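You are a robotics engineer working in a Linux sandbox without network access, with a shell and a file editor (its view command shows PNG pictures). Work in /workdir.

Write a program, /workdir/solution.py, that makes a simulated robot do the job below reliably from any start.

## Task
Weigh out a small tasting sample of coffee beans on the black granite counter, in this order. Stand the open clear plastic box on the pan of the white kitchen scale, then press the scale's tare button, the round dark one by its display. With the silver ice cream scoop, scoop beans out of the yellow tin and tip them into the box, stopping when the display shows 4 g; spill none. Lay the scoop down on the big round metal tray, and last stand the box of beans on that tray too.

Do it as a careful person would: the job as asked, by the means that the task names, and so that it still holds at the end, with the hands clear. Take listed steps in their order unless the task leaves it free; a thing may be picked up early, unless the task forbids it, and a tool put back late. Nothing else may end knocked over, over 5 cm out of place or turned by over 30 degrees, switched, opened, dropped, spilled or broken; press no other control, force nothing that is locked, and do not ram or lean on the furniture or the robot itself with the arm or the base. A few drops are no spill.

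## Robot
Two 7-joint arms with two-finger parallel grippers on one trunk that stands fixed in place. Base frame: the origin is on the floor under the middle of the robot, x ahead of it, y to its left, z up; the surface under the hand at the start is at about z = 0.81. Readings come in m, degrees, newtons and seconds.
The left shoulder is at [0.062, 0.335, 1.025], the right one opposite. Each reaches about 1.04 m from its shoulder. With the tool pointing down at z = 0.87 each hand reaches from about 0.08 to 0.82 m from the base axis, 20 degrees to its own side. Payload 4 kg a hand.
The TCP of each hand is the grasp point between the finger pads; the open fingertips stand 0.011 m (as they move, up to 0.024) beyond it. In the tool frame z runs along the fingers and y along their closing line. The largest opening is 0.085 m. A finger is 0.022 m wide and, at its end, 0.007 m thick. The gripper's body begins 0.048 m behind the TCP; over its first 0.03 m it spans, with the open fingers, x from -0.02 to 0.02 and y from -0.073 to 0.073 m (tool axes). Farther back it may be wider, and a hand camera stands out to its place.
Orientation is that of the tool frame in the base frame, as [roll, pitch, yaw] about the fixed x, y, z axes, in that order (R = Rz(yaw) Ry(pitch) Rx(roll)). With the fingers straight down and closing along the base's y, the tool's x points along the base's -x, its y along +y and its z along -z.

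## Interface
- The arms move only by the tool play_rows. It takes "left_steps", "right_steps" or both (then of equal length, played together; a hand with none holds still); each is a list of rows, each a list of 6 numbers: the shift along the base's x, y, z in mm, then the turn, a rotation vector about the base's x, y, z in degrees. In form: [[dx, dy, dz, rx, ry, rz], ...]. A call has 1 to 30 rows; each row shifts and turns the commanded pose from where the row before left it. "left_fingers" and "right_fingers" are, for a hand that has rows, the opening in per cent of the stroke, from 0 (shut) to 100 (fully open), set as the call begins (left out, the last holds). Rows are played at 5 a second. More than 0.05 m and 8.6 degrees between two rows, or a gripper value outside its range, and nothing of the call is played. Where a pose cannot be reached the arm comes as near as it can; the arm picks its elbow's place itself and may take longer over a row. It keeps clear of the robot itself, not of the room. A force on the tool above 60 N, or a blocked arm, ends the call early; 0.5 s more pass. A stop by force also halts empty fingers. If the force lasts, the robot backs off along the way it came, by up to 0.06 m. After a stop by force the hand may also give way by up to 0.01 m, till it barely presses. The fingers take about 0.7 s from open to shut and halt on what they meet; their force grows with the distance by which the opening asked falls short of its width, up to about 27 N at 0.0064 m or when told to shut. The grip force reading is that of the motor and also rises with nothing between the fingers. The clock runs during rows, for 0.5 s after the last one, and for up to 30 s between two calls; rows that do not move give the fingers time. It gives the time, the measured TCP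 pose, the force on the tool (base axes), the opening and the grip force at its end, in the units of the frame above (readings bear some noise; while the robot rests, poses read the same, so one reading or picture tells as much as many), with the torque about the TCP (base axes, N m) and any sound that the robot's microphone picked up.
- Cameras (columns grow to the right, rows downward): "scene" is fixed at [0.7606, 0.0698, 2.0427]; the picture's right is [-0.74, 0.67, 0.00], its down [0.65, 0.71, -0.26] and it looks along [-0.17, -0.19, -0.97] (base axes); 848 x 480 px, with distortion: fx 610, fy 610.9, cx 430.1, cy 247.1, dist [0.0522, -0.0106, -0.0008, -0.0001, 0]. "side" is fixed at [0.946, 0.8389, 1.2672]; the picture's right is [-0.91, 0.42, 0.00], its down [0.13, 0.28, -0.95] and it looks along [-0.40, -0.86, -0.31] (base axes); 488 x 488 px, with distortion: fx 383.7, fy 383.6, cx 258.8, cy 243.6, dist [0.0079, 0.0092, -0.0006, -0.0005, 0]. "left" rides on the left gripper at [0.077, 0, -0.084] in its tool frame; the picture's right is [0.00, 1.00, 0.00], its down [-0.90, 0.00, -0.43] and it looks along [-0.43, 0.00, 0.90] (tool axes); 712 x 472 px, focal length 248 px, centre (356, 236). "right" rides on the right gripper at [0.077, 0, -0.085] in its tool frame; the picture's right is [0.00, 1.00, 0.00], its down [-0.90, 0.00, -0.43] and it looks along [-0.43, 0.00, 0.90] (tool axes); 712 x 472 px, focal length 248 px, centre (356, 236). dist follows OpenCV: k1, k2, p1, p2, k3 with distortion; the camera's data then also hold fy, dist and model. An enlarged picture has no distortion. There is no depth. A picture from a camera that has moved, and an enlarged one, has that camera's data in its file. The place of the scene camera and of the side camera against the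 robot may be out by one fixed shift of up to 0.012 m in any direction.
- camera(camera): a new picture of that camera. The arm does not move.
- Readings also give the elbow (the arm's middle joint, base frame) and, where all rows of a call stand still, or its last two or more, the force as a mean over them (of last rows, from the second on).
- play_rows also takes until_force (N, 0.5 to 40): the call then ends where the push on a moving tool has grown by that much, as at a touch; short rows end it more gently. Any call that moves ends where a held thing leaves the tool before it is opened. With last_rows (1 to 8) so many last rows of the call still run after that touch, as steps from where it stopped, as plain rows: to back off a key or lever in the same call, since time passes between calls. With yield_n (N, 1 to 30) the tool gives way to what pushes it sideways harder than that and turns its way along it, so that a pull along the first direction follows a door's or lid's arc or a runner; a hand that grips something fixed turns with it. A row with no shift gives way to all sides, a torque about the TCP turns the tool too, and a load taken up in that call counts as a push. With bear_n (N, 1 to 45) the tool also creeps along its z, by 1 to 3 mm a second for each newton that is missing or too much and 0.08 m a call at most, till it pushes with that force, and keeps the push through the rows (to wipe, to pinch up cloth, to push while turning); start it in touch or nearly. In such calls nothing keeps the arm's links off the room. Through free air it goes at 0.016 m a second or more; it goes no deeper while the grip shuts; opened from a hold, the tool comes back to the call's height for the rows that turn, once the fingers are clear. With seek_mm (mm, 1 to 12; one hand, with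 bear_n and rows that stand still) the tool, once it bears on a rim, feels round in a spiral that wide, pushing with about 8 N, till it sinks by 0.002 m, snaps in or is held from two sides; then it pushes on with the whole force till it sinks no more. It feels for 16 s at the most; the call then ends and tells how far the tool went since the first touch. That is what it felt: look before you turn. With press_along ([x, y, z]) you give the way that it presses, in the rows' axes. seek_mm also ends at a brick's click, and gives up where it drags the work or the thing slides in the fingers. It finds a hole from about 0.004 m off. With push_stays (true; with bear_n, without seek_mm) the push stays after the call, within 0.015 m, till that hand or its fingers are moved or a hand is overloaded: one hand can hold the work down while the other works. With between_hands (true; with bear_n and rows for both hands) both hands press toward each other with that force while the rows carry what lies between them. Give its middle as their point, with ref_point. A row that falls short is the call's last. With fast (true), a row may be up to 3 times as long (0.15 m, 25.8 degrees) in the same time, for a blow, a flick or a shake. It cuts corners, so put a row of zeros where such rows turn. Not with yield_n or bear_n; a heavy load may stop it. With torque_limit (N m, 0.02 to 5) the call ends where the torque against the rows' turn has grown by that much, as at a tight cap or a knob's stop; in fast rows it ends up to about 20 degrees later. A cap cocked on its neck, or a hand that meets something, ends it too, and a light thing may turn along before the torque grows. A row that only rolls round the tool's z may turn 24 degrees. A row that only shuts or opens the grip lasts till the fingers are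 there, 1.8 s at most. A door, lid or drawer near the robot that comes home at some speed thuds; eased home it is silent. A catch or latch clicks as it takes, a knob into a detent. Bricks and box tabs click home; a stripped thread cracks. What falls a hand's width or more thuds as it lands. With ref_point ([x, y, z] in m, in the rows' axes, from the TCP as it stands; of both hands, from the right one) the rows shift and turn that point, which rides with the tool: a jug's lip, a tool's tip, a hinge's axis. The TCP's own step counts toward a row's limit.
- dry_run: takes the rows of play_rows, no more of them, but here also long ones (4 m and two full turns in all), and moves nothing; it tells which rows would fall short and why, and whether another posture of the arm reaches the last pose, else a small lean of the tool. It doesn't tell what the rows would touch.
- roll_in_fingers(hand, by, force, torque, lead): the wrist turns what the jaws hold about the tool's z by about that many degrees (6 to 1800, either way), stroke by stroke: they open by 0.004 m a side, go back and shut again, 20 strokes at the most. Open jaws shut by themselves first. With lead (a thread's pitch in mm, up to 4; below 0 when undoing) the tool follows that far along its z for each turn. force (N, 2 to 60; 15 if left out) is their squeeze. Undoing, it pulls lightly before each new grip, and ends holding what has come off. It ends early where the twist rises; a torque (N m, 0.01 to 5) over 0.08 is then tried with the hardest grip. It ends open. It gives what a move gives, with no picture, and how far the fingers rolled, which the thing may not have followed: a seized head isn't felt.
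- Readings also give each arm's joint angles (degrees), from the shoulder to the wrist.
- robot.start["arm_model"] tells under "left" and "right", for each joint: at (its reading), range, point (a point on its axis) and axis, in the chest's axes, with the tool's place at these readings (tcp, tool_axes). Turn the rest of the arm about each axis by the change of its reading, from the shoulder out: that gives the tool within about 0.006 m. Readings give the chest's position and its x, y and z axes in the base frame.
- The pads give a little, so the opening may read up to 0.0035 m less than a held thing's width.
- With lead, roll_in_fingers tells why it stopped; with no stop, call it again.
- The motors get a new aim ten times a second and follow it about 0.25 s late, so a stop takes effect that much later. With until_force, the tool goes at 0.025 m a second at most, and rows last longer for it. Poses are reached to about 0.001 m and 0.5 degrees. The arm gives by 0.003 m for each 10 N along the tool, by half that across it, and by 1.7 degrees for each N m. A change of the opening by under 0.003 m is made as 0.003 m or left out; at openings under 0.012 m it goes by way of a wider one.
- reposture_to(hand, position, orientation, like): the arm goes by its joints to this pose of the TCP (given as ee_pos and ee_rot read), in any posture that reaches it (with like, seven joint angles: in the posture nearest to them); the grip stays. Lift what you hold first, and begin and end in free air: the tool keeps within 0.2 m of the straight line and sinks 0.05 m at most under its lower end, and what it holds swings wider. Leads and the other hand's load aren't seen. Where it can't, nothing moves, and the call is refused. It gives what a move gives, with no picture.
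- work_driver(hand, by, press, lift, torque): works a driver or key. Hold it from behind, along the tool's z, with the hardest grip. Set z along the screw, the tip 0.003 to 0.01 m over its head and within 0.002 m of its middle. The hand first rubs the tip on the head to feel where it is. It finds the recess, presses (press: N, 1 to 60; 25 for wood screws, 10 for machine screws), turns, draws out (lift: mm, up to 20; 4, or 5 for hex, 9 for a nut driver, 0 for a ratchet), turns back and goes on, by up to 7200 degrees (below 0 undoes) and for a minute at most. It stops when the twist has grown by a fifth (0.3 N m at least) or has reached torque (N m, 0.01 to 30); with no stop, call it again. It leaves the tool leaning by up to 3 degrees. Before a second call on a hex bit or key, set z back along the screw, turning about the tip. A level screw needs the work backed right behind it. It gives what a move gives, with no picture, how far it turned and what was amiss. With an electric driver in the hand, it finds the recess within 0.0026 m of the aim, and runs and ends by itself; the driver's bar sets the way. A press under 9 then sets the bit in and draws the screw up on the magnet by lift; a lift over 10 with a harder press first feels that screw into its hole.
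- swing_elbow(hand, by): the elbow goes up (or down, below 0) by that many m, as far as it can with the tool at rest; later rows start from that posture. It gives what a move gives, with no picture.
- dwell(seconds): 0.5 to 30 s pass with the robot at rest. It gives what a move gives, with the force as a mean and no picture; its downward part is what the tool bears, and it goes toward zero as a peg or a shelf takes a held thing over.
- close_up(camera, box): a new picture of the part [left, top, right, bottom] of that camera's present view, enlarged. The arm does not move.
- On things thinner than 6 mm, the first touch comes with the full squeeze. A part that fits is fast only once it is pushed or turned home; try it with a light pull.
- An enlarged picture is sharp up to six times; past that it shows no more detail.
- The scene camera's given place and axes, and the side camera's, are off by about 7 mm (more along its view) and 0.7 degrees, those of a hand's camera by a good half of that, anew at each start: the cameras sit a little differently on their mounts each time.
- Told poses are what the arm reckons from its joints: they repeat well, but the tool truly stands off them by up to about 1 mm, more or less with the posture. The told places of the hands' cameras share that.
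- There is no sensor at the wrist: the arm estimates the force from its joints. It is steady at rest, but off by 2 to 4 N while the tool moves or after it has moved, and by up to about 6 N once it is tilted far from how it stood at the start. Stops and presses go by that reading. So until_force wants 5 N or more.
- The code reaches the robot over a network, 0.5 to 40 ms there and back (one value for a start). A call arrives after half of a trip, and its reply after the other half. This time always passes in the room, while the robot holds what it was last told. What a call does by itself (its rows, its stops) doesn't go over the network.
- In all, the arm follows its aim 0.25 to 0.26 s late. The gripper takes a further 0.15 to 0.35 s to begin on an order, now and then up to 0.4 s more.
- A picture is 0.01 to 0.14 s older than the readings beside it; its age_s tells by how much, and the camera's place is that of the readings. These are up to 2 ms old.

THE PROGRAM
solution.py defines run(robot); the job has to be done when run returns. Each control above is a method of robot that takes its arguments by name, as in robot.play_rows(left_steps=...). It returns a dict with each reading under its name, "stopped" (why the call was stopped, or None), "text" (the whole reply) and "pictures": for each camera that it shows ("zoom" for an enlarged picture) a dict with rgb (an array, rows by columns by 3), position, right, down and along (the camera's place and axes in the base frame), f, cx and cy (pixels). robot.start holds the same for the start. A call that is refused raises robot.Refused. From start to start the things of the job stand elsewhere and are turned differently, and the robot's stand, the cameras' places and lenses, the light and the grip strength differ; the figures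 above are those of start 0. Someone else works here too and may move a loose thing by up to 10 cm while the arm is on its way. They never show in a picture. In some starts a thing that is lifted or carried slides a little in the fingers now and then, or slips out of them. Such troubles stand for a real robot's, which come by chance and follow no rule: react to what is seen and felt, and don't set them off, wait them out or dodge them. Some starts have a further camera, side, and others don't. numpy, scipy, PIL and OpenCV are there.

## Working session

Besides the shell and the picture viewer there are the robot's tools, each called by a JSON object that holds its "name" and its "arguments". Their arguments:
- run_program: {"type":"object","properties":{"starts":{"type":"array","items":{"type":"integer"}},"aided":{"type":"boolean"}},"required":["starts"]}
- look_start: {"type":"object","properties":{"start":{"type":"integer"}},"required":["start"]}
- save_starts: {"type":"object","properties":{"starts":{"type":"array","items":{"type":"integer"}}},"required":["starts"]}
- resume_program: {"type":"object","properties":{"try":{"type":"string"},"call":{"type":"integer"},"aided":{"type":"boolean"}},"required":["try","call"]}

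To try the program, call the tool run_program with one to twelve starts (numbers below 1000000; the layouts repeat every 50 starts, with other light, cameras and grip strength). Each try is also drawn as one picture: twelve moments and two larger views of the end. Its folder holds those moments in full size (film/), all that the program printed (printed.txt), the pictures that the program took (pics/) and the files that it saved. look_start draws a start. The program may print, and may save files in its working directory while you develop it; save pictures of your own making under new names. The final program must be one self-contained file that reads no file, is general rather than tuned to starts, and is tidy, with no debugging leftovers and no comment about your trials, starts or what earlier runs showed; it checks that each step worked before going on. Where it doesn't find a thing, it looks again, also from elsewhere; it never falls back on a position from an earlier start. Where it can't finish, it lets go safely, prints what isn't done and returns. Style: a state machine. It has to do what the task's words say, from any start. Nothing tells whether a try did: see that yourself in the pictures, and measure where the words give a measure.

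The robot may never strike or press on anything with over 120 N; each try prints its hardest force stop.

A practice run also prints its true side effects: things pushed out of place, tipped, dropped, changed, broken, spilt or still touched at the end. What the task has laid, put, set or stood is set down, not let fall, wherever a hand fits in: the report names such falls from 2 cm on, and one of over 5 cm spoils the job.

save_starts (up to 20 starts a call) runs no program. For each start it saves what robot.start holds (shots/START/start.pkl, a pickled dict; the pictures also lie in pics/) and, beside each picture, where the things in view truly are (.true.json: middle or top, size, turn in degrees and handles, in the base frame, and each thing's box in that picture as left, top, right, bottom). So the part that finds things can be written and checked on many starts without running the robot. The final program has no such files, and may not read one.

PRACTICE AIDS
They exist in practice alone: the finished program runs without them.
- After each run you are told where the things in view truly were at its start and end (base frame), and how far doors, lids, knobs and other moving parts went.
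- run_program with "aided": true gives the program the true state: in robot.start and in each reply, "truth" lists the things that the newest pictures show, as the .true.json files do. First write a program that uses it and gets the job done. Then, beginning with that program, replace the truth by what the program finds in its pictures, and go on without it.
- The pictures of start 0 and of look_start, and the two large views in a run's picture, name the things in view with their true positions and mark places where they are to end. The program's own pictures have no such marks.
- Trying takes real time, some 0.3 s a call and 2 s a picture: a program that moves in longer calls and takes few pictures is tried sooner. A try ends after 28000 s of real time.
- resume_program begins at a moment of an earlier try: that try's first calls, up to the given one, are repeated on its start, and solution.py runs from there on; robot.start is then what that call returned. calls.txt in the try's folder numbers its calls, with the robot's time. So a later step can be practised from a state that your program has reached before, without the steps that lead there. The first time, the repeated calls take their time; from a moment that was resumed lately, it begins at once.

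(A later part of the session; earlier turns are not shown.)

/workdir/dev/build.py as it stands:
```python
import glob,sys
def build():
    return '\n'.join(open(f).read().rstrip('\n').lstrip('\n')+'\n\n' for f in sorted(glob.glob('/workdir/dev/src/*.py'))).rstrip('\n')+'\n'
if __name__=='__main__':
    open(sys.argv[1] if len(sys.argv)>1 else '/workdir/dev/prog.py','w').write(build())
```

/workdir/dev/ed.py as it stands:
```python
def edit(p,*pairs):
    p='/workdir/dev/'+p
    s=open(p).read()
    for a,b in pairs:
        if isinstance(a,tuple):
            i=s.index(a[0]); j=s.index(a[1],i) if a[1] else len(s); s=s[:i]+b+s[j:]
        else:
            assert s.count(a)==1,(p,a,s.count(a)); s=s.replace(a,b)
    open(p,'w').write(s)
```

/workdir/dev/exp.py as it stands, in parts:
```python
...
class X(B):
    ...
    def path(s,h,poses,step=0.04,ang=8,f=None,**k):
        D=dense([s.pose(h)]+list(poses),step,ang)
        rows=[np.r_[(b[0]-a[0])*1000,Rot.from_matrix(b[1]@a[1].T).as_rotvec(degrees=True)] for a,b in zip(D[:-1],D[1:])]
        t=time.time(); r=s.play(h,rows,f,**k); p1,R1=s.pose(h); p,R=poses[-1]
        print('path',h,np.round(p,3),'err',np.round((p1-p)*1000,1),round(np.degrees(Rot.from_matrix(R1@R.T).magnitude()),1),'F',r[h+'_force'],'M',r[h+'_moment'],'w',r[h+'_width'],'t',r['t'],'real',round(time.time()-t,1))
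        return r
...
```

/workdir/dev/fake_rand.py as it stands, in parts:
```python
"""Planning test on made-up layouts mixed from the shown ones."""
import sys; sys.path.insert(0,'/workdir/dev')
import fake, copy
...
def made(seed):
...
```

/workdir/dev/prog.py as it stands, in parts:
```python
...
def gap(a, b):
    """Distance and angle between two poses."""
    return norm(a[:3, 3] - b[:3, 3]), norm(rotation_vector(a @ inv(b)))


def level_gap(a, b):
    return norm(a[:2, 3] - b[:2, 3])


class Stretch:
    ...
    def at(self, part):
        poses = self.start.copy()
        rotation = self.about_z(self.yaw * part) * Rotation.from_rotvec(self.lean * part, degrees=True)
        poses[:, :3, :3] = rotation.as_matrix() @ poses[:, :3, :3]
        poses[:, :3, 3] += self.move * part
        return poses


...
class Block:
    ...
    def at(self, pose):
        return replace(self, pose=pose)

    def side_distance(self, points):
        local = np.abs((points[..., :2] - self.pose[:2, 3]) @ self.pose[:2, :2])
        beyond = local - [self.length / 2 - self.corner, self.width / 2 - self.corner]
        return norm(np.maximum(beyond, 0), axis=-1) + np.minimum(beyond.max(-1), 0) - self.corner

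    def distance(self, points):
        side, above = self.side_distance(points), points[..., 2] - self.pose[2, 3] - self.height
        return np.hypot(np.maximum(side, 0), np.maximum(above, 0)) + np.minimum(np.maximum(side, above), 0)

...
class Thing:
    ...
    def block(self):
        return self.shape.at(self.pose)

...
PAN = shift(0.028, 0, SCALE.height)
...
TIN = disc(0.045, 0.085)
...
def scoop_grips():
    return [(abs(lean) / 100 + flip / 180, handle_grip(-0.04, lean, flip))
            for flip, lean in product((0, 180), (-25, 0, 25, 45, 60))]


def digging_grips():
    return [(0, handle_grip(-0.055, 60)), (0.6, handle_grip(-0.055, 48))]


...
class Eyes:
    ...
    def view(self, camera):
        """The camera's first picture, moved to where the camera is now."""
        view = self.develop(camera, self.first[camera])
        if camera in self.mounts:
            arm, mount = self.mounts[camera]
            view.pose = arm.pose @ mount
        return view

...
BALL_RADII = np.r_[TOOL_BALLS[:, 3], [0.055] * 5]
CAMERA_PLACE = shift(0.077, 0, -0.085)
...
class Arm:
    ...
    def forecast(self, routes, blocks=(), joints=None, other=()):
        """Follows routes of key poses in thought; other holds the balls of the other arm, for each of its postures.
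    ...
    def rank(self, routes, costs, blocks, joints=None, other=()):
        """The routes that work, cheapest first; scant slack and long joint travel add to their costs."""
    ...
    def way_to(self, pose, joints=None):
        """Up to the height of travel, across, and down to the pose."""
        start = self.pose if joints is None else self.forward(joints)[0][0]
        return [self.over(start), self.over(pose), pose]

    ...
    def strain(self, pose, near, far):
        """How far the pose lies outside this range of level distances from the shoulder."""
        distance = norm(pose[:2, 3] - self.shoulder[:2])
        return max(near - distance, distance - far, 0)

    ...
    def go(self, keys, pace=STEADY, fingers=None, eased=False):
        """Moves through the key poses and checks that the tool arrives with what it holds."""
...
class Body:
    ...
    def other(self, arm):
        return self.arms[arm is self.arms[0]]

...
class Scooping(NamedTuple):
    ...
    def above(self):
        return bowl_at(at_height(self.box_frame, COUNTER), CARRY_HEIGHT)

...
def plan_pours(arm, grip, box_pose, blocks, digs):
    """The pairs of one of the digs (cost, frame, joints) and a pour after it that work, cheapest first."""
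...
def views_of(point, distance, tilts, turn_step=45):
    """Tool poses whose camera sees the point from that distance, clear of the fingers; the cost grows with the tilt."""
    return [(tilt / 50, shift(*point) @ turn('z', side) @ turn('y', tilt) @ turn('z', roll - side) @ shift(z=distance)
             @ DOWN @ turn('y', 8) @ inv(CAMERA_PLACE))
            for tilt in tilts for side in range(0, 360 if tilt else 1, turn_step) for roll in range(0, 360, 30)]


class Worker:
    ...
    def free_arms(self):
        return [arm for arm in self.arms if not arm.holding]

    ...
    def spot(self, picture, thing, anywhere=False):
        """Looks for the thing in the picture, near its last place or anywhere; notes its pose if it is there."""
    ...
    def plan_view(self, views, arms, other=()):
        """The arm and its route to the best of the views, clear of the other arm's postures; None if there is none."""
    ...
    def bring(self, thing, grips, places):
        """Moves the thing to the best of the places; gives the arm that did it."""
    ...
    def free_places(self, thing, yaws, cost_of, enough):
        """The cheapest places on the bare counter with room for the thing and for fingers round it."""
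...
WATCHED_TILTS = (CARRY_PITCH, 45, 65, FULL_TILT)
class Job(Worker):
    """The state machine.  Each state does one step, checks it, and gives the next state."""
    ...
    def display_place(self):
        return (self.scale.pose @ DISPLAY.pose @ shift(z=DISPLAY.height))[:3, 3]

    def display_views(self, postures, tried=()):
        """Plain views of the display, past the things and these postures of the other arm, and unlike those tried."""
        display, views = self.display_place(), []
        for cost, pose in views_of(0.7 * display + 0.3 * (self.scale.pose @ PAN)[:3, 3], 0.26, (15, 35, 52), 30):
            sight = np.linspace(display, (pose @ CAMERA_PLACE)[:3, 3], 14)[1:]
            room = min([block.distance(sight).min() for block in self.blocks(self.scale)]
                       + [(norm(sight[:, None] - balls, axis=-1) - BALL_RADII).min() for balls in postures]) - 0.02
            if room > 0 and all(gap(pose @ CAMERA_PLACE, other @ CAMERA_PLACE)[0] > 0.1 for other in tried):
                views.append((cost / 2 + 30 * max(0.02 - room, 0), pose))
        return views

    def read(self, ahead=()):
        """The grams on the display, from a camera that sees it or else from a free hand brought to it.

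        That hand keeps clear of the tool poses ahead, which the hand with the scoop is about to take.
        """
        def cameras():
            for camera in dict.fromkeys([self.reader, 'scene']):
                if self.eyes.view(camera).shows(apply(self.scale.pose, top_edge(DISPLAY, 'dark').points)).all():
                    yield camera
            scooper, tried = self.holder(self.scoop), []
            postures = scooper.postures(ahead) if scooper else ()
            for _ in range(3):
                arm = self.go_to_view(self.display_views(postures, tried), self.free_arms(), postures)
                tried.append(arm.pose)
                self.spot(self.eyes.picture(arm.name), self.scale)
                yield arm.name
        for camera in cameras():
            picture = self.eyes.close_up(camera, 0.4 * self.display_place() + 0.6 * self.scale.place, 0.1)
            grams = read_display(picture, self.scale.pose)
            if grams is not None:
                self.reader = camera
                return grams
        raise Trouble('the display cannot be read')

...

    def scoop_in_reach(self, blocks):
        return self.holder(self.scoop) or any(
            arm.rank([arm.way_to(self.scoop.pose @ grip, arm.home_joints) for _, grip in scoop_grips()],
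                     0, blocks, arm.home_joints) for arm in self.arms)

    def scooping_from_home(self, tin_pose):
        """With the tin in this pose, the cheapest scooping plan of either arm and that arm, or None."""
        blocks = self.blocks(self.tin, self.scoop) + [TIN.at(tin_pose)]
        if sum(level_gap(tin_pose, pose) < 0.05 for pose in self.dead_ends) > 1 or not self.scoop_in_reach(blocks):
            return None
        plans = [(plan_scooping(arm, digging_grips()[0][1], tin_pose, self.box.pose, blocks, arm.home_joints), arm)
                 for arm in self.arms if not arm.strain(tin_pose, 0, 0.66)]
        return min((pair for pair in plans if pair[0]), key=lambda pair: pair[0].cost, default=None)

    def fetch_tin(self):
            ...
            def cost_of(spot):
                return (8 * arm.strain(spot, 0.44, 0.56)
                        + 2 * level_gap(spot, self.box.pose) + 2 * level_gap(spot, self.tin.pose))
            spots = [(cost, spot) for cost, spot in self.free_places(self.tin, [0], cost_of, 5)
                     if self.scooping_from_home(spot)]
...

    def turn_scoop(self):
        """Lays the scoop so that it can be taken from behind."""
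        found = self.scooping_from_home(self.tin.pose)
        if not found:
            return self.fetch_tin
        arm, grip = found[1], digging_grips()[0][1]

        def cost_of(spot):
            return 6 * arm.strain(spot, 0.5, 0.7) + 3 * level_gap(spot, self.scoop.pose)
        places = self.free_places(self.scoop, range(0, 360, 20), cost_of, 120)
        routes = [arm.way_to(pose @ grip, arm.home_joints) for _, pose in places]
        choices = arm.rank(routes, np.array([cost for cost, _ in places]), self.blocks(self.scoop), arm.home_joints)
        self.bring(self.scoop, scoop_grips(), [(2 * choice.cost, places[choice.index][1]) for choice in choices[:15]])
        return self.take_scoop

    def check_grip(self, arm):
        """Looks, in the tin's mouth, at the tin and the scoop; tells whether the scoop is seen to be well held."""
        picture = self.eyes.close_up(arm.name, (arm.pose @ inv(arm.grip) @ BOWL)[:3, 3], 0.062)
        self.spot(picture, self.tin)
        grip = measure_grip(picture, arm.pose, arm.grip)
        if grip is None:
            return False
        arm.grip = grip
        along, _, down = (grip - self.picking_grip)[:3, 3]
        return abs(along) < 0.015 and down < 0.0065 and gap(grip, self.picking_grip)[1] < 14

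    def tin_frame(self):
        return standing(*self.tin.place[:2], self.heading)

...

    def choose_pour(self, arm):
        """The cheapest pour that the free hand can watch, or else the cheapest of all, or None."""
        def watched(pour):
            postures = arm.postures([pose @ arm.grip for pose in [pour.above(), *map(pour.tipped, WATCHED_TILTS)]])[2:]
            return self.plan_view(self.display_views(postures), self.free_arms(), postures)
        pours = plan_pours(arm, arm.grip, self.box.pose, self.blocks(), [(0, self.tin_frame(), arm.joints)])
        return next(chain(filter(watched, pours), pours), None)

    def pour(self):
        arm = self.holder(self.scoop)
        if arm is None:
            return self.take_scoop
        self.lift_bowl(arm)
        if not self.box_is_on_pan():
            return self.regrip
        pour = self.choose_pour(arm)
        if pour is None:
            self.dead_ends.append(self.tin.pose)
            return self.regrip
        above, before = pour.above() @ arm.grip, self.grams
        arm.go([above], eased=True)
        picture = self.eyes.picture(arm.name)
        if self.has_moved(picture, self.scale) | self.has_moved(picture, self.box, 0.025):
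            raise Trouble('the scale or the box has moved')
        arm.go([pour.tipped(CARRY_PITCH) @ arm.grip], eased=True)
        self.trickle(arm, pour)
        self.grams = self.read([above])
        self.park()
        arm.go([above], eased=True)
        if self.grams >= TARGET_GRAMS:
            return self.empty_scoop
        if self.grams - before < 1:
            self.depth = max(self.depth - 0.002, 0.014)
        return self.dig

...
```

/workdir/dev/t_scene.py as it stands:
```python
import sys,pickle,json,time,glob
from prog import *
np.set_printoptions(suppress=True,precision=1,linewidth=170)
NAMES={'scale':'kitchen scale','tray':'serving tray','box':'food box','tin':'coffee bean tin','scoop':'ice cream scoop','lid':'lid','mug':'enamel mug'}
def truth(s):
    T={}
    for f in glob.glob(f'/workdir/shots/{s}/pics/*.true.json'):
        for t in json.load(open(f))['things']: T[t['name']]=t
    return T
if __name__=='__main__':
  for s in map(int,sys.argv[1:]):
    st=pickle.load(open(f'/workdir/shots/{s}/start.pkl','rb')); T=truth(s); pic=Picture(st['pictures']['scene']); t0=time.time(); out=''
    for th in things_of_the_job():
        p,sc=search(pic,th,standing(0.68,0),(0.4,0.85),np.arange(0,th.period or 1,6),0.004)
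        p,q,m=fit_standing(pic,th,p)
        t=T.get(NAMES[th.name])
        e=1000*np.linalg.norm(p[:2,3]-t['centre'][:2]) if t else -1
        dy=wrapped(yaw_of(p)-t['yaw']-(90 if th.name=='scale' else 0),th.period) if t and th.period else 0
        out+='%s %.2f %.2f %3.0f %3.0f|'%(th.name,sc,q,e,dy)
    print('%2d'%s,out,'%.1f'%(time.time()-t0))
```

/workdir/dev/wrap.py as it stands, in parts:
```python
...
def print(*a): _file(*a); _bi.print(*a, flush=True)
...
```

```bash
cd /workdir/dev; cat > /tmp/e5.py <<'EOF'
import sys; sys.path.insert(0,'/workdir/dev')
from ed import edit
edit('src/70_job.py',
 (("    def scoop_in_reach(self, blocks):","    def scooping_from_home"),""),
 ("""        blocks = self.blocks(self.tin, self.scoop) + [TIN.at(tin_pose)]
        if sum(level_gap(tin_pose, pose) < 0.05 for pose in self.dead_ends) > 1 or not self.scoop_in_reach(blocks):
            return None
""","""        if sum(level_gap(tin_pose, pose) < 0.05 for pose in self.dead_ends) > 1:
            return None
        blocks = self.blocks(self.tin, self.scoop) + [TIN.at(tin_pose)]
"""),
 ("""                return (8 * arm.strain(spot, 0.44, 0.56)
                        + 2 * level_gap(spot, self.box.pose) + 2 * level_gap(spot, self.tin.pose))
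""","""                crowding = max(0.12 - self.scoop.block.side_distance(spot[:3, 3]), 0)
                return (8 * (arm.strain(spot, 0.44, 0.56) + crowding)
                        + 2 * level_gap(spot, self.box.pose) + 2 * level_gap(spot, self.tin.pose))
"""),
 (("    def turn_scoop(self):","    def check_grip"),'''    def turn_scoop(self):
        """Lays the scoop so that it can be taken from behind, or else, to begin with, nearer to the arm."""
        def places_between(near, far):
            def cost_of(spot):
                return 6 * arm.strain(spot, near, far) + 3 * level_gap(spot, self.scoop.pose)
            return self.free_places(self.scoop, range(0, 360, 20), cost_of, 120)
        found = self.scooping_from_home(self.tin.pose)
        if not found:
            return self.fetch_tin
        arm, grip = found[1], digging_grips()[0][1]
        places = places_between(0.5, 0.7)
        routes = [arm.way_to(pose @ grip, arm.home_joints) for _, pose in places]
        best = arm.rank(routes, np.array([cost for cost, _ in places]), self.blocks(self.scoop), arm.home_joints)[:15]
        try:
            self.bring(self.scoop, scoop_grips(), [(2 * choice.cost, places[choice.index][1]) for choice in best])
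        except OutOfReach:
            self.dead_ends.append(self.tin.pose)
            self.bring(self.scoop, scoop_grips(), places_between(0.4, 0.5))
        return self.take_scoop

'''),
 ("""        display, views = self.display_place(), []
        for cost, pose in views_of(0.7 * display + 0.3 * (self.scale.pose @ PAN)[:3, 3], 0.26, (15, 35, 52), 30):
""","""        display, views = self.display_place(), []
        middle = 0.7 * display + 0.3 * (self.scale.pose @ PAN)[:3, 3]
        from_afar = [(cost + 2, pose) for cost, pose in views_of(middle, 0.42, (25, 50))]
        for cost, pose in views_of(middle, 0.26, (15, 35, 52), 30) + from_afar:
"""))
EOF
python /tmp/e5.py; python build.py; awk 'length>120' prog.py; cd /workdir; OMP_NUM_THREADS=1 python dev/fake_rand.py 162 20 64 310 56
```

```text
seed 162 scale 0.53 0.00 -90 box 0.42 -0.20 -105 scoop 0.67 0.20 -43 tin 0.73 0.28 -164 tray 0.79 -0.50 113 || 15 t 290 cpu 13 pics 72 rep 2 head 30 r:box(0.56 0.00) [occl x] l:tin(0.47 0.18) [occl pour] roll1:100 roll-1:115 l:scoop(0.76 -0.44) l:tin(0.73 0.28) r:box(0.74 -0.55) !Done.
seed 20 scale 0.57 0.18 -90 box 0.46 -0.02 42 scoop 0.45 0.53 151 tin 0.62 0.49 73 tray 0.78 -0.21 8 || 26 t 546 cpu 24 pics 100 rep 3 head -45 r:box(0.60 0.18) [occl x] l:scoop(0.47 0.60) roll1:115 roll-1:115 l:scoop(0.51 0.63) roll1:115 roll-1:115 l:scoop(0.44 0.56) l:tin(0.61 0.39) roll1:115 roll-1:115 l:scoop(0.44 0.39) roll1:115 roll-1:115 l:scoop(0.47 0.53) l:tin(0.54 0.35) roll1:115 roll-1:115 l:scoop(0.68 -0.20) l:tin(0.62 0.49) r:box(0.78 -0.21) !Done.
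seed 64 scale 0.79 -0.02 90 box 0.89 0.18 54 scoop 0.87 -0.23 -156 tin 0.64 -0.20 -110 tray 0.60 0.41 30 || 19 t 287 cpu 13 pics 66 rep 1 head -60 l:box(0.77 -0.02) r:scoop(0.51 -0.17) l:scoop(0.51 -0.10) roll1:115 roll-1:115 r:scoop(0.60 0.32) l:box(0.60 0.41) !Done.
seed 310 scale 0.57 0.20 -90 box 0.44 -0.01 67 scoop 0.58 0.46 42 tin 0.79 0.38 -85 tray 0.87 -0.30 66 || 4 t 192 cpu 19 pics 40 rep 3 head 30 r:box(0.60 0.20) [occl x] l:tin(0.68 0.35) [occl pour] !pour: no hand can get a view [occl pour] !pour: no hand can get a view [occl pour] !pour: no hand can get a view [occl pour] !pour: no hand can get a view roll1:115 roll-1:115 l:scoop(0.54 0.42) l:tin(0.79 0.38) !Not done: weigh out 4 g; lay the scoop on the tray; stand the box on the tray
seed 56 scale 0.77 -0.19 90 box 0.88 0.01 -148 scoop 0.85 -0.65 -102 tin 0.56 -0.42 -6 tray 0.57 0.14 85 || 19 t 92 cpu 8 pics 21 rep 0 head None r:box(0.74 -0.19) [occl x] !turn_scoop: no hand can take the scoop and go on with it r:tin(0.61 -0.35) !turn_scoop: no hand can take the scoop and go on with it r:tin(0.56 -0.42) !Not done: weigh out 4 g; lay the scoop on the tray; stand the box on the tray
```

```bash
cd /workdir/dev; cat > /tmp/d311.py <<'EOF'
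import sys; sys.path.insert(0,'/workdir/dev')
import fake_rand, fake
from fake_rand import *
np.set_printoptions(suppress=True,precision=2,linewidth=200)
S.bare_counter=bare
n,T=made(int(sys.argv[1])); fake.truth=lambda n:T
gv=Job.go_to_view
def gv2(s,views,arms,other=()):
    if len(other):
        arm=arms[0]; print('arm',arm.name,arm.pose[:3,3],np.degrees(arm.joints).round()); print(other[1])
        routes=np.array([arm.way_to(p) for _,p in views])
        a=np.array([arm.forecast(r[None],s.blocks())[0][0] for r in routes]); b=np.array([arm.forecast(r[None],s.blocks(),other=other)[0][0] for r in routes])
        print(len(views),(a>0.3).sum(),(b>0.3).sum())
        for i in np.argsort(-b)[:12]: print(round(views[i][0],2),(views[i][1]@CAMERA_PLACE)[:3,3],views[i][1][:3,3],views[i][1][:3,2],a[i].round(2),b[i].round(2))
        sys.exit()
    return gv(s,views,arms,other)
Job.go_to_view=gv2
fake.go(n)
EOF
OMP_NUM_THREADS=1 python /tmp/d311.py 310 2>&1 | head -40
```

```text
arm right [ 0.28 -0.71  1.07] [[-62.  18.  -3.  81.   1.  82.  29.]]
[[0.55 0.1  0.97]
 [0.51 0.11 0.95]
 [0.54 0.08 1.02]
 [0.47 0.11 0.99]
 [0.48 0.09 1.05]
 [0.46 0.08 1.09]
 [0.44 0.08 1.13]
 [0.41 0.07 1.18]
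 [0.38 0.07 1.23]
 [0.5  0.16 1.07]
 [0.47 0.13 1.12]
 [0.17 0.28 1.28]
 [0.22 0.26 1.41]
 [0.26 0.21 1.36]
 [0.3  0.16 1.32]
 [0.34 0.11 1.27]]
264 39 0
1.12 [ 0.52 -0.01  0.99] [0.52 0.03 0.88] [ 0.    0.87 -0.5 ] 1.69 -0.42
1.12 [ 0.52 -0.01  0.99] [0.49 0.03 0.89] [ 0.07  0.85 -0.51] 1.72 -0.54
1.12 [ 0.52 -0.01  0.99] [0.55 0.03 0.89] [-0.07  0.85 -0.51] 1.74 -0.93
1.12 [ 0.52 -0.01  0.99] [0.57 0.05 0.9 ] [-0.12  0.82 -0.55] 0.84 -1.04
1.12 [ 0.52 -0.01  0.99] [0.58 0.07 0.93] [-0.14  0.78 -0.61] 0.71 -2.18
1.12 [ 0.52 -0.01  0.99] [0.46 0.05 0.9 ] [ 0.12  0.82 -0.55] 1.88 -2.89
1.5 [0.2 0.2 1.1] [0.23 0.23 0.99] [ 0.84 -0.07 -0.54] -4.1 -4.27
1.12 [ 0.52 -0.01  0.99] [0.45 0.07 0.93] [ 0.14  0.78 -0.61] 2.0 -4.49
1.5 [0.2 0.2 1.1] [0.23 0.2  0.99] [ 0.85 -0.   -0.53] -4.43 -4.54
1.5 [0.2 0.2 1.1] [0.23 0.16 0.99] [ 0.84  0.07 -0.54] -4.61 -5.07
1.12 [ 0.52 -0.01  0.99] [0.57 0.09 0.96] [-0.12  0.74 -0.66] 2.0 -5.19
1.5 [0.2 0.2 1.1] [0.25 0.14 1.01] [ 0.8   0.12 -0.58] -4.52 -5.5
```

```bash
cd /workdir/dev; cat > /tmp/e6.py <<'EOF'
import sys; sys.path.insert(0,'/workdir/dev')
from ed import edit
edit('src/70_job.py',
 (("    def display_views(self, postures, tried=()):","    def read(self"),'''    def room_for_sight(self, camera_pose, postures):
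        """By how much a camera's sight of the display clears the things and an arm in these postures."""
        sight = np.linspace(self.display_place(), camera_pose[:3, 3], 28)[1:]
        return min([block.distance(sight).min() for block in self.blocks(self.scale)]
                   + [(norm(sight[:, None] - balls, axis=-1) - BALL_RADII).min() for balls in postures]) - 0.02

    def display_views(self, postures, tried=()):
        """Plain views of the display, past these postures of the other arm, and unlike those tried."""
        middle, views = 0.7 * self.display_place() + 0.3 * (self.scale.pose @ PAN)[:3, 3], []
        for cost, pose in views_of(middle, 0.26, (15, 35, 52), 30):
            room = self.room_for_sight(pose @ CAMERA_PLACE, postures)
            if room > 0 and all(gap(pose @ CAMERA_PLACE, other @ CAMERA_PLACE)[0] > 0.1 for other in tried):
                views.append((cost / 2 + 30 * max(0.02 - room, 0), pose))
        return views

'''),
 (("    def choose_pour(self, arm):","    def pour(self):"),'''    def choose_pour(self, arm):
        """The cheapest pour during which the free hand, or else the scene camera, sees the display; or None."""
        def postures_of(pour):
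            return arm.postures([pose @ arm.grip for pose in [pour.above(), *map(pour.tipped, WATCHED_TILTS)]])[2:]

        def hand_sees(pour):
            postures = postures_of(pour)
            return self.plan_view(self.display_views(postures), self.free_arms(), postures)

        def scene_sees(pour):
            return self.room_for_sight(self.eyes.view('scene').pose, postures_of(pour)) > -0.01
        pours = plan_pours(arm, arm.grip, self.box.pose, self.blocks(), [(0, self.tin_frame(), arm.joints)])
        return next(chain(filter(hand_sees, pours), filter(scene_sees, pours)), None)

'''))
EOF
python /tmp/e6.py; python build.py; awk 'length>120' prog.py; cd /workdir; OMP_NUM_THREADS=1 python dev/fake_rand.py 310;  (OMP_NUM_THREADS=1 python dev/fake.py $(seq 0 2 29) > /tmp/f0.txt 2>&1 &  OMP_NUM_THREADS=1 python dev/fake.py $(seq 1 2 29) > /tmp/f1.txt 2>&1; wait); cat /tmp/f0.txt /tmp/f1.txt | cut -c1-260
```

```text
seed 310 scale 0.57 0.20 -90 box 0.44 -0.01 67 scoop 0.58 0.46 42 tin 0.79 0.38 -85 tray 0.87 -0.30 66 || 4 t 204 cpu 16 pics 44 rep 3 head 15 r:box(0.60 0.20) [occl x] l:tin(0.68 0.35) [occl pour] !pour: no hand can get a view [occl pour] !pour: no hand can get a view [occl pour] !pour: no hand can get a view [occl pour] !pour: no hand can get a view roll1:115 roll-1:115 l:scoop(0.54 0.42) l:tin(0.79 0.38) !Not done: weigh out 4 g; lay the scoop on the tray; stand the box on the tray
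0 t 300 cpu 16 pics 73 rep 2 head -105 r:box(0.65 -0.10) [occl x] l:tin(0.58 0.11) l:scoop(0.47 0.39) [occl pour] roll1:115 roll-1:115 l:scoop(0.77 -0.42) l:tin(0.79 0.08) r:box(0.88 -0.42) !Done.
2 t 253 cpu 11 pics 70 rep 1 head -60 l:box(0.60 0.11) [occl x] [occl pour] roll1:115 roll-1:115 l:scoop(0.75 -0.42) r:box(0.82 -0.37) !Done.
4 t 256 cpu 12 pics 71 rep 2 head 30 r:box(0.60 0.20) [occl x] l:scoop(0.58 0.56) [occl pour] roll1:115 roll-1:115 l:scoop(0.81 -0.21) r:box(0.78 -0.29) !Done.
6 t 272 cpu 13 pics 70 rep 2 head -90 r:box(0.60 -0.07) [occl x] l:scoop(0.68 0.21) roll1:115 roll-1:115 l:scoop(0.54 -0.45) r:scoop(0.72 -0.56) r:box(0.80 -0.52) !Done.
8 t 287 cpu 13 pics 72 rep 1 head 60 r:box(0.60 -0.15) [occl x] l:scoop(0.51 0.21) [occl pour] roll1:115 roll-1:115 l:scoop(0.54 -0.52) r:scoop(0.69 -0.51) r:box(0.78 -0.53) !Done.
10 t 290 cpu 11 pics 72 rep 0 head 45 l:box(0.60 0.07) [occl x] [occl pour] roll1:115 roll-1:115 l:scoop(0.58 0.42) roll1:115 roll-1:115 l:scoop(0.89 -0.21) r:box(0.82 -0.32) !Done.
12 t 279 cpu 12 pics 72 rep 2 head -45 r:box(0.60 -0.04) [occl x] l:tin(0.58 0.14) [occl pour] roll1:115 roll-1:115 l:scoop(0.70 -0.46) l:tin(0.79 0.21) r:box(0.79 -0.45) !Done.
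14 t 276 cpu 13 pics 70 rep 0 head -105 r:box(0.60 0.00) [occl x] l:scoop(0.58 0.56) roll1:115 roll-1:115 l:scoop(0.54 -0.42) r:scoop(0.71 -0.52) r:box(0.81 -0.53) !Done.
16 t 284 cpu 14 pics 72 rep 3 head -135 r:box(0.65 -0.14) [occl x] l:scoop(0.65 0.46) [occl pour] roll1:115 roll-1:115 l:scoop(0.58 -0.38) r:scoop(0.76 -0.56) r:box(0.87 -0.47) !Done.
18 t 256 cpu 12 pics 69 rep 1 head 30 l:box(0.60 0.21) [occl x] l:scoop(0.47 0.60) [occl pour] roll1:115 roll-1:115 l:scoop(0.74 -0.22) r:box(0.74 -0.31) !Done.
20 t 293 cpu 12 pics 71 rep 3 head -90 r:box(0.60 -0.12) l:tin(0.65 0.07) [occl pour] roll1:115 roll-1:115 l:scoop(0.54 -0.49) r:scoop(0.73 -0.59) l:tin(0.73 0.05) r:box(0.86 -0.55) !Done.
22 t 338 cpu 18 pics 72 rep 1 head -75 r:box(0.60 -0.14) r:tin(0.61 -0.31) l:scoop(0.51 0.21) roll1:115 roll-1:115 r:scoop(0.51 -0.42) [occl pour] roll1:115 roll-1:115 r:scoop(0.84 -0.48) r:tin(0.76 -0.06) r:box(0.78 -0.55) !Done.
24 t 251 cpu 10 pics 70 rep 2 head -45 r:box(0.60 0.15) [occl x] [occl pour] roll1:115 roll-1:115 l:scoop(0.75 -0.38) r:box(0.89 -0.36) !Done.
26 t 284 cpu 12 pics 71 rep 3 head 30 l:box(0.60 0.18) [occl x] l:tin(0.61 0.39) l:scoop(0.51 0.63) [occl pour] roll1:115 roll-1:115 l:scoop(0.71 -0.28) l:tin(0.77 0.47) r:box(0.79 -0.24) !Done.
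28 t 294 cpu 14 pics 71 rep 2 head -105 r:box(0.60 -0.14) l:tin(0.54 0.04) l:scoop(0.65 0.18) [occl pour] roll1:115 roll-1:115 l:scoop(0.67 -0.49) l:tin(0.72 0.11) r:box(0.76 -0.47) !Done.
1 t 284 cpu 11 pics 72 rep 1 head -75 r:box(0.65 0.14) [occl x] l:tin(0.68 0.32) [occl pour] roll1:115 roll-1:115 l:scoop(0.74 -0.19) l:tin(0.81 0.20) r:box(0.83 -0.20) !Done.
3 t 281 cpu 11 pics 69 rep 0 head 90 r:box(0.68 -0.00) l:scoop(0.65 0.25) [occl pour] roll1:115 roll-1:115 l:scoop(0.88 -0.27) r:box(0.82 -0.40) !Done.
5 t 248 cpu 10 pics 70 rep 1 head -45 r:box(0.60 0.11) [occl x] [occl pour] roll1:115 roll-1:115 l:scoop(0.76 -0.27) r:box(0.83 -0.20) !Done.
7 t 288 cpu 13 pics 69 rep 2 head -60 l:box(0.70 0.10) [occl x] l:tin(0.61 0.46) l:scoop(0.51 0.21) roll1:115 roll-1:115 l:scoop(0.78 -0.36) l:tin(0.90 0.31) r:box(0.88 -0.27) !Done.
9 t 245 cpu 10 pics 70 rep 1 head -45 l:box(0.60 0.13) [occl x] [occl pour] roll1:115 roll-1:115 l:scoop(0.67 -0.22) r:box(0.77 -0.24) !Done.
11 t 279 cpu 12 pics 72 rep 0 head -90 r:box(0.71 -0.00) [occl x] l:tin(0.61 0.18) [occl pour] roll1:115 roll-1:115 l:scoop(0.81 -0.36) l:tin(0.87 0.15) r:box(0.93 -0.30) !Done.
13 t 252 cpu 10 pics 68 rep 1 head -60 r:box(0.65 0.09) [occl pour] roll1:115 roll-1:115 l:scoop(0.78 -0.32) r:box(0.92 -0.29) !Done.
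15 t 287 cpu 14 pics 74 rep 0 head 45 r:box(0.56 -0.00) [occl x] l:scoop(0.54 0.42) [occl pour] roll1:115 roll-1:115 l:scoop(0.54 -0.52) r:scoop(0.72 -0.53) r:box(0.80 -0.48) !Done.
17 t 243 cpu 11 pics 68 rep 2 head 30 r:box(0.60 -0.04) [occl x] [occl pour] roll1:115 roll-1:115 l:scoop(0.70 -0.49) r:box(0.79 -0.46) !Done.
19 t 269 cpu 13 pics 68 rep 2 head 90 l:box(0.74 -0.10) [occl x] r:tin(0.61 -0.24) roll1:115 roll-1:115 r:scoop(0.50 0.41) r:tin(0.72 -0.28) l:box(0.58 0.46) !Done.
21 t 292 cpu 12 pics 72 rep 2 head -90 r:box(0.74 -0.00) [occl x] l:tin(0.61 0.21) [occl pour] roll1:115 roll-1:115 l:scoop(0.80 -0.39) l:tin(0.88 0.24) r:box(0.94 -0.37) !Done.
23 t 266 cpu 12 pics 71 rep 2 head 75 l:box(0.60 0.18) [occl x] l:scoop(0.75 0.28) [occl pour] roll1:115 roll-1:115 l:scoop(0.76 -0.13) r:box(0.81 -0.26) !Done.
25 t 289 cpu 15 pics 70 rep 0 head -105 r:box(0.79 -0.05) [occl x] roll1:115 roll-1:115 l:scoop(0.47 0.32) roll1:115 roll-1:115 l:scoop(0.54 -0.17) r:scoop(0.83 -0.40) r:box(0.95 -0.31) !Done.
27 t 246 cpu 10 pics 68 rep 1 head 75 r:box(0.72 -0.00) [occl x] [occl pour] roll1:115 roll-1:115 l:scoop(0.82 -0.24) r:box(0.82 -0.38) !Done.
29 t 289 cpu 14 pics 69 rep 1 head 15 r:box(0.60 -0.20) [occl x] r:tin(0.54 -0.03) roll1:115 roll-1:115 l:scoop(0.40 -0.21) r:scoop(0.77 -0.54) r:tin(0.75 -0.03) r:box(0.80 -0.69) !Done.
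```

```bash
cd /workdir/dev; sed -i "s/postures_of(pour)) > -0.01/postures_of(pour)) > 0/" src/70_job.py; python build.py; cd /workdir; OMP_NUM_THREADS=1 python dev/fake_rand.py 310; (OMP_NUM_THREADS=1 timeout 540 python dev/fake_rand.py $(seq 401 2 480) > /tmp/f0.txt 2>&1 &  OMP_NUM_THREADS=1 timeout 540 python dev/fake_rand.py $(seq 402 4 560) > /tmp/f1.txt 2>&1; wait); cat /tmp/f0.txt /tmp/f1.txt | wc -l; cat /tmp/f0.txt /tmp/f1.txt | grep -c '!Done.$';  cat /tmp/f0.txt /tmp/f1.txt | grep '!.*!\|Not done\|Trace' | cut -c1-700
```

```text
seed 310 scale 0.57 0.20 -90 box 0.44 -0.01 67 scoop 0.58 0.46 42 tin 0.79 0.38 -85 tray 0.87 -0.30 66 || 4 t 566 cpu 32 pics 101 rep 3 head 120 r:box(0.60 0.20) [occl x] l:tin(0.68 0.35) roll1:115 roll-1:115 l:scoop(0.54 0.42) roll1:115 roll-1:115 l:scoop(0.54 0.42) l:tin(0.51 0.04) roll1:115 roll-1:115 l:scoop(0.40 0.21) roll1:115 roll-1:115 l:scoop(0.40 0.21) r:tin(0.51 -0.03) [occl pour] roll1:115 roll-1:115 r:scoop(0.78 -0.29) l:tin(0.79 0.38) r:box(0.87 -0.37) !Done.
80
77
seed 435 scale 0.73 -0.13 90 box 0.85 0.04 173 scoop 0.88 -0.53 -115 tin 0.58 -0.35 -91 tray 0.52 0.28 -40 || 19 t 100 cpu 7 pics 22 rep 0 head None l:box(0.71 -0.13) [occl x] !turn_scoop: no hand can take the scoop and go on with it r:tin(0.58 -0.28) !turn_scoop: no hand can take the scoop and go on with it r:tin(0.58 -0.35) !Not done: weigh out 4 g; lay the scoop on the tray; stand the box on the tray
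seed 462 scale 0.74 -0.06 90 box 0.93 0.13 -113 scoop 0.86 -0.47 104 tin 0.83 -0.29 -143 tray 0.49 0.38 166 || 19 t 115 cpu 8 pics 23 rep 0 head None l:box(0.71 -0.06) [occl x] r:tin(0.61 -0.21) !turn_scoop: no hand can take the scoop and go on with it r:tin(0.54 -0.14) !turn_scoop: no hand can take the scoop and go on with it r:tin(0.83 -0.29) !Not done: weigh out 4 g; lay the scoop on the tray; stand the box on the tray
seed 554 scale 0.74 -0.17 90 box 0.89 0.03 175 scoop 0.91 -0.46 -111 tin 0.80 -0.38 120 tray 0.51 0.15 -149 || 19 t 122 cpu 8 pics 23 rep 0 head None l:box(0.71 -0.17) [occl x] r:tin(0.61 -0.35) !turn_scoop: no hand can take the scoop and go on with it r:tin(0.54 -0.28) !turn_scoop: no hand can take the scoop and go on with it r:tin(0.80 -0.38) !Not done: weigh out 4 g; lay the scoop on the tray; stand the box on the tray
```

```bash
cd /workdir; python dev/build.py /workdir/solution.py; cp solution.py dev/sol_024_clean.py; wc -l solution.py; awk 'length>120' solution.py; grep -n "devlog\|open(\|truth" solution.py; python -c "
import ast,sys; ast.parse(open('/workdir/solution.py').read())"; sed -n '/^# -* the job/,$p' solution.py | sed -n '60,260p'
```

```text
1816 solution.py
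                step()
            except Trouble as trouble:
                print(f'give_up: {trouble}')

    def free_hands(self):
        """Sets what the hands hold down on the counter nearby."""
        for arm in self.arms:
            if arm.holding is self.scoop:
                self.lift_bowl(arm)
            if arm.holding:
                here = arm.pose
                places = self.free_places(arm.holding, range(0, 360, 30), lambda spot: 4 * level_gap(spot, here), 120)
                self.put(arm, places, self.undo_sag(arm))

    # The display

    def display_place(self):
        return (self.scale.pose @ DISPLAY.pose @ shift(z=DISPLAY.height))[:3, 3]

    def room_for_sight(self, camera_pose, postures):
        """By how much a camera's sight of the display clears the things and an arm in these postures."""
        sight = np.linspace(self.display_place(), camera_pose[:3, 3], 28)[1:]
        return min([block.distance(sight).min() for block in self.blocks(self.scale)]
                   + [(norm(sight[:, None] - balls, axis=-1) - BALL_RADII).min() for balls in postures]) - 0.02

    def display_views(self, postures, tried=()):
        """Plain views of the display, past these postures of the other arm, and unlike those tried."""
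        middle, views = 0.7 * self.display_place() + 0.3 * (self.scale.pose @ PAN)[:3, 3], []
        for cost, pose in views_of(middle, 0.26, (15, 35, 52), 30):
            room = self.room_for_sight(pose @ CAMERA_PLACE, postures)
            if room > 0 and all(gap(pose @ CAMERA_PLACE, other @ CAMERA_PLACE)[0] > 0.1 for other in tried):
                views.append((cost / 2 + 30 * max(0.02 - room, 0), pose))
        return views

    def read(self, ahead=()):
        """The grams on the display, from a camera that sees it or else from a free hand brought to it.

        That hand keeps clear of the tool poses ahead, which the hand with the scoop is about to take.
        """
        def cameras():
            for camera in dict.fromkeys([self.reader, 'scene']):
                if self.eyes.view(camera).shows(apply(self.scale.pose, top_edge(DISPLAY, 'dark').points)).all():
                    yield camera
            scooper, tried = self.holder(self.scoop), []
            postures = scooper.postures(ahead) if scooper else ()
            for _ in range(3):
                arm = self.go_to_view(self.display_views(postures, tried), self.free_arms(), postures)
                tried.append(arm.pose)
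                self.spot(self.eyes.picture(arm.name), self.scale)
                yield arm.name
        for camera in cameras():
            picture = self.eyes.close_up(camera, 0.4 * self.display_place() + 0.6 * self.scale.place, 0.1)
            grams = read_display(picture, self.scale.pose)
            if grams is not None:
                self.reader = camera
                return grams
        raise Trouble('the display cannot be read')

    def weigh(self, ahead=()):
        """Notes the grams on the display.  It may flicker between two values, so the target counts only if it stays."""
        self.grams = self.read(ahead)
        for _ in range(2):
            if self.grams == TARGET_GRAMS:
                self.body.call('dwell', seconds=0.7)
                self.grams = self.read(ahead)

    # States

    def survey(self):
        self.park()
        self.overview = self.eyes.picture('scene')
        for thing in self.things:
            self.spot(self.overview, thing, anywhere=True)
        for thing in (self.scale, self.tray, self.box, self.tin, self.scoop):
            if thing.pose is None:
                self.find(thing)
        if self.mug.pose is None:
            self.spot(self.look_from_above((self.tin.place + self.scoop.place) / 2, 0.42), self.mug)
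        self.park()
        self.calibrate()
        self.park()
        self.overview = self.eyes.picture('scene')
        for thing in self.standing_things(self.scale, self.mug):
            self.spot(self.overview, thing)
        return self.box_to_scale

    def box_is_on_pan(self, tolerance=0.025):
        return not self.holder(self.box) and level_gap(self.box.pose, self.scale.pose @ PAN) < tolerance

    def box_to_scale(self):
        if not self.box_is_on_pan(0.015):
            places = [(abs(abs(yaw) - 90) / 20, self.scale.pose @ PAN @ turn('z', yaw)) for yaw in range(-180, 180, 30)]
            self.bring(self.box, box_grips(), places)
        if self.read() < (0 if self.tared else 30) or not self.box_is_on_pan():
            raise Trouble('the box does not stand on the pan')
        self.mark_done('box on the scale')
        return self.fetch_tin if self.tared else self.tare

    def plan_press(self):
        """The hand for the tare button, and the pose in the scale's frame in which its shut fingers touch it."""
        button = BUTTON.pose @ shift(z=BUTTON.height)
        presses = [(abs(lean) / 40, button @ turn('z', yaw) @ leaning(lean) @ shift(0.008 * np.sign(lean), 0, -0.024))
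                   for yaw, lean in product(range(0, 360, 20), (-20, 0, 20, 30, 40))]
        aims, costs = [self.scale.pose @ pose for _, pose in presses], np.array([cost for cost, _ in presses])
        options = []
        for arm in self.arms:
            routes = [arm.way_to(raised(aim, HOVER)) + [aim] for aim in aims]
            options += [(choice, arm) for choice in arm.rank(routes, costs, self.blocks(self.scale))]
        if not options:
            raise OutOfReach('no hand reaches the tare button')
        choice, arm = min(options, key=lambda option: option[0].cost)
        return arm, presses[choice.index][1]

    def tare(self):
        arm, press = self.approach(self.scale, self.plan_press, 0)
        arm.go([raised(self.scale.pose @ press, 0.008)])
        arm.play([[0, 0, -2, 0, 0, 0]] * 9, until_force=8)
        arm.go([raised(self.scale.pose @ press, HOVER)])
        for _ in range(4):
            if self.read() == 0:
                self.tared = True
                self.mark_done('tare')
                return self.fetch_tin
            self.body.call('dwell', seconds=1.5)
        raise Trouble('the display did not go to zero')

    def scooping_from_home(self, tin_pose):
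        """With the tin in this pose, the cheapest scooping plan of either arm and that arm, or None."""
        if sum(level_gap(tin_pose, pose) < 0.05 for pose in self.dead_ends) > 1:
            return None
        blocks = self.blocks(self.tin, self.scoop) + [TIN.at(tin_pose)]
        plans = [(plan_scooping(arm, digging_grips()[0][1], tin_pose, self.box.pose, blocks, arm.home_joints), arm)
                 for arm in self.arms if not arm.strain(tin_pose, 0, 0.66)]
        return min((pair for pair in plans if pair[0]), key=lambda pair: pair[0].cost, default=None)

    def fetch_tin(self):
        """Moves the tin if, where it stands, the scoop cannot be taken or worked in it."""
        if self.holder(self.tin) or not self.scooping_from_home(self.tin.pose):
            arm = min(self.arms, key=lambda arm: norm(arm.shoulder - self.tin.place))

            def cost_of(spot):
                crowding = max(0.12 - self.scoop.block.side_distance(spot[:3, 3]), 0)
                return (8 * (arm.strain(spot, 0.44, 0.56) + crowding)
                        + 2 * level_gap(spot, self.box.pose) + 2 * level_gap(spot, self.tin.pose))
            spots = [(cost, spot) for cost, spot in self.free_places(self.tin, [0], cost_of, 5)
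                     if self.scooping_from_home(spot)]
            self.bring(self.tin, tin_grips(), [(cost + abs(by) / 100, spot @ turn('z', yaw_of(self.tin.pose) + by))
                                               for (cost, spot), by in product(spots, (-40, 0, 40))])
        return self.take_scoop

    def take_scoop(self):
        """Takes the scoop from behind, the bowl pointing away from the wrist."""
        def scooping(arm, grip, joints):
            lifted = raised(arm.forward(joints)[0][0], CARRY_HEIGHT)
            return next((plan_scooping(arm, grip, self.tin.pose, self.box.pose, self.blocks(self.scoop), choice.joints)
                         for choice in arm.rank([[lifted]], 0, [], joints)), None)
        if self.holder(self.scoop):
            return self.regrip
        try:
            self.picking_grip = self.take(self.scoop, digging_grips(), scooping).grip
        except OutOfReach:
            return self.turn_scoop
        return self.dig

    def turn_scoop(self):
        """Lays the scoop so that it can be taken from behind, or else, to begin with, nearer to the arm."""
        def places_between(near, far):
            def cost_of(spot):
                return 6 * arm.strain(spot, near, far) + 3 * level_gap(spot, self.scoop.pose)
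            return self.free_places(self.scoop, range(0, 360, 20), cost_of, 120)
        found = self.scooping_from_home(self.tin.pose)
        if not found:
            return self.fetch_tin
        arm, grip = found[1], digging_grips()[0][1]
        places = places_between(0.5, 0.7)
        routes = [arm.way_to(pose @ grip, arm.home_joints) for _, pose in places]
        best = arm.rank(routes, np.array([cost for cost, _ in places]), self.blocks(self.scoop), arm.home_joints)[:15]
        try:
            self.bring(self.scoop, scoop_grips(), [(2 * choice.cost, places[choice.index][1]) for choice in best])
        except OutOfReach:
            self.dead_ends.append(self.tin.pose)
            self.bring(self.scoop, scoop_grips(), places_between(0.4, 0.5))
        return self.take_scoop

    def check_grip(self, arm):
        """Looks, in the tin's mouth, at the tin and the scoop; tells whether the scoop is seen to be well held."""
        picture = self.eyes.close_up(arm.name, (arm.pose @ inv(arm.grip) @ BOWL)[:3, 3], 0.062)
        self.spot(picture, self.tin)
        grip = measure_grip(picture, arm.pose, arm.grip)
        if grip is None:
            return False
        arm.grip = grip
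        along, _, down = (grip - self.picking_grip)[:3, 3]
        return abs(along) < 0.015 and down < 0.0065 and gap(grip, self.picking_grip)[1] < 14

    def tin_frame(self):
        return standing(*self.tin.place[:2], self.heading)

    def lift_bowl(self, arm):
        """Raises the bowl, if it is lower, to the height at which it is carried."""
        bowl = arm.pose @ inv(arm.grip) @ BOWL
```

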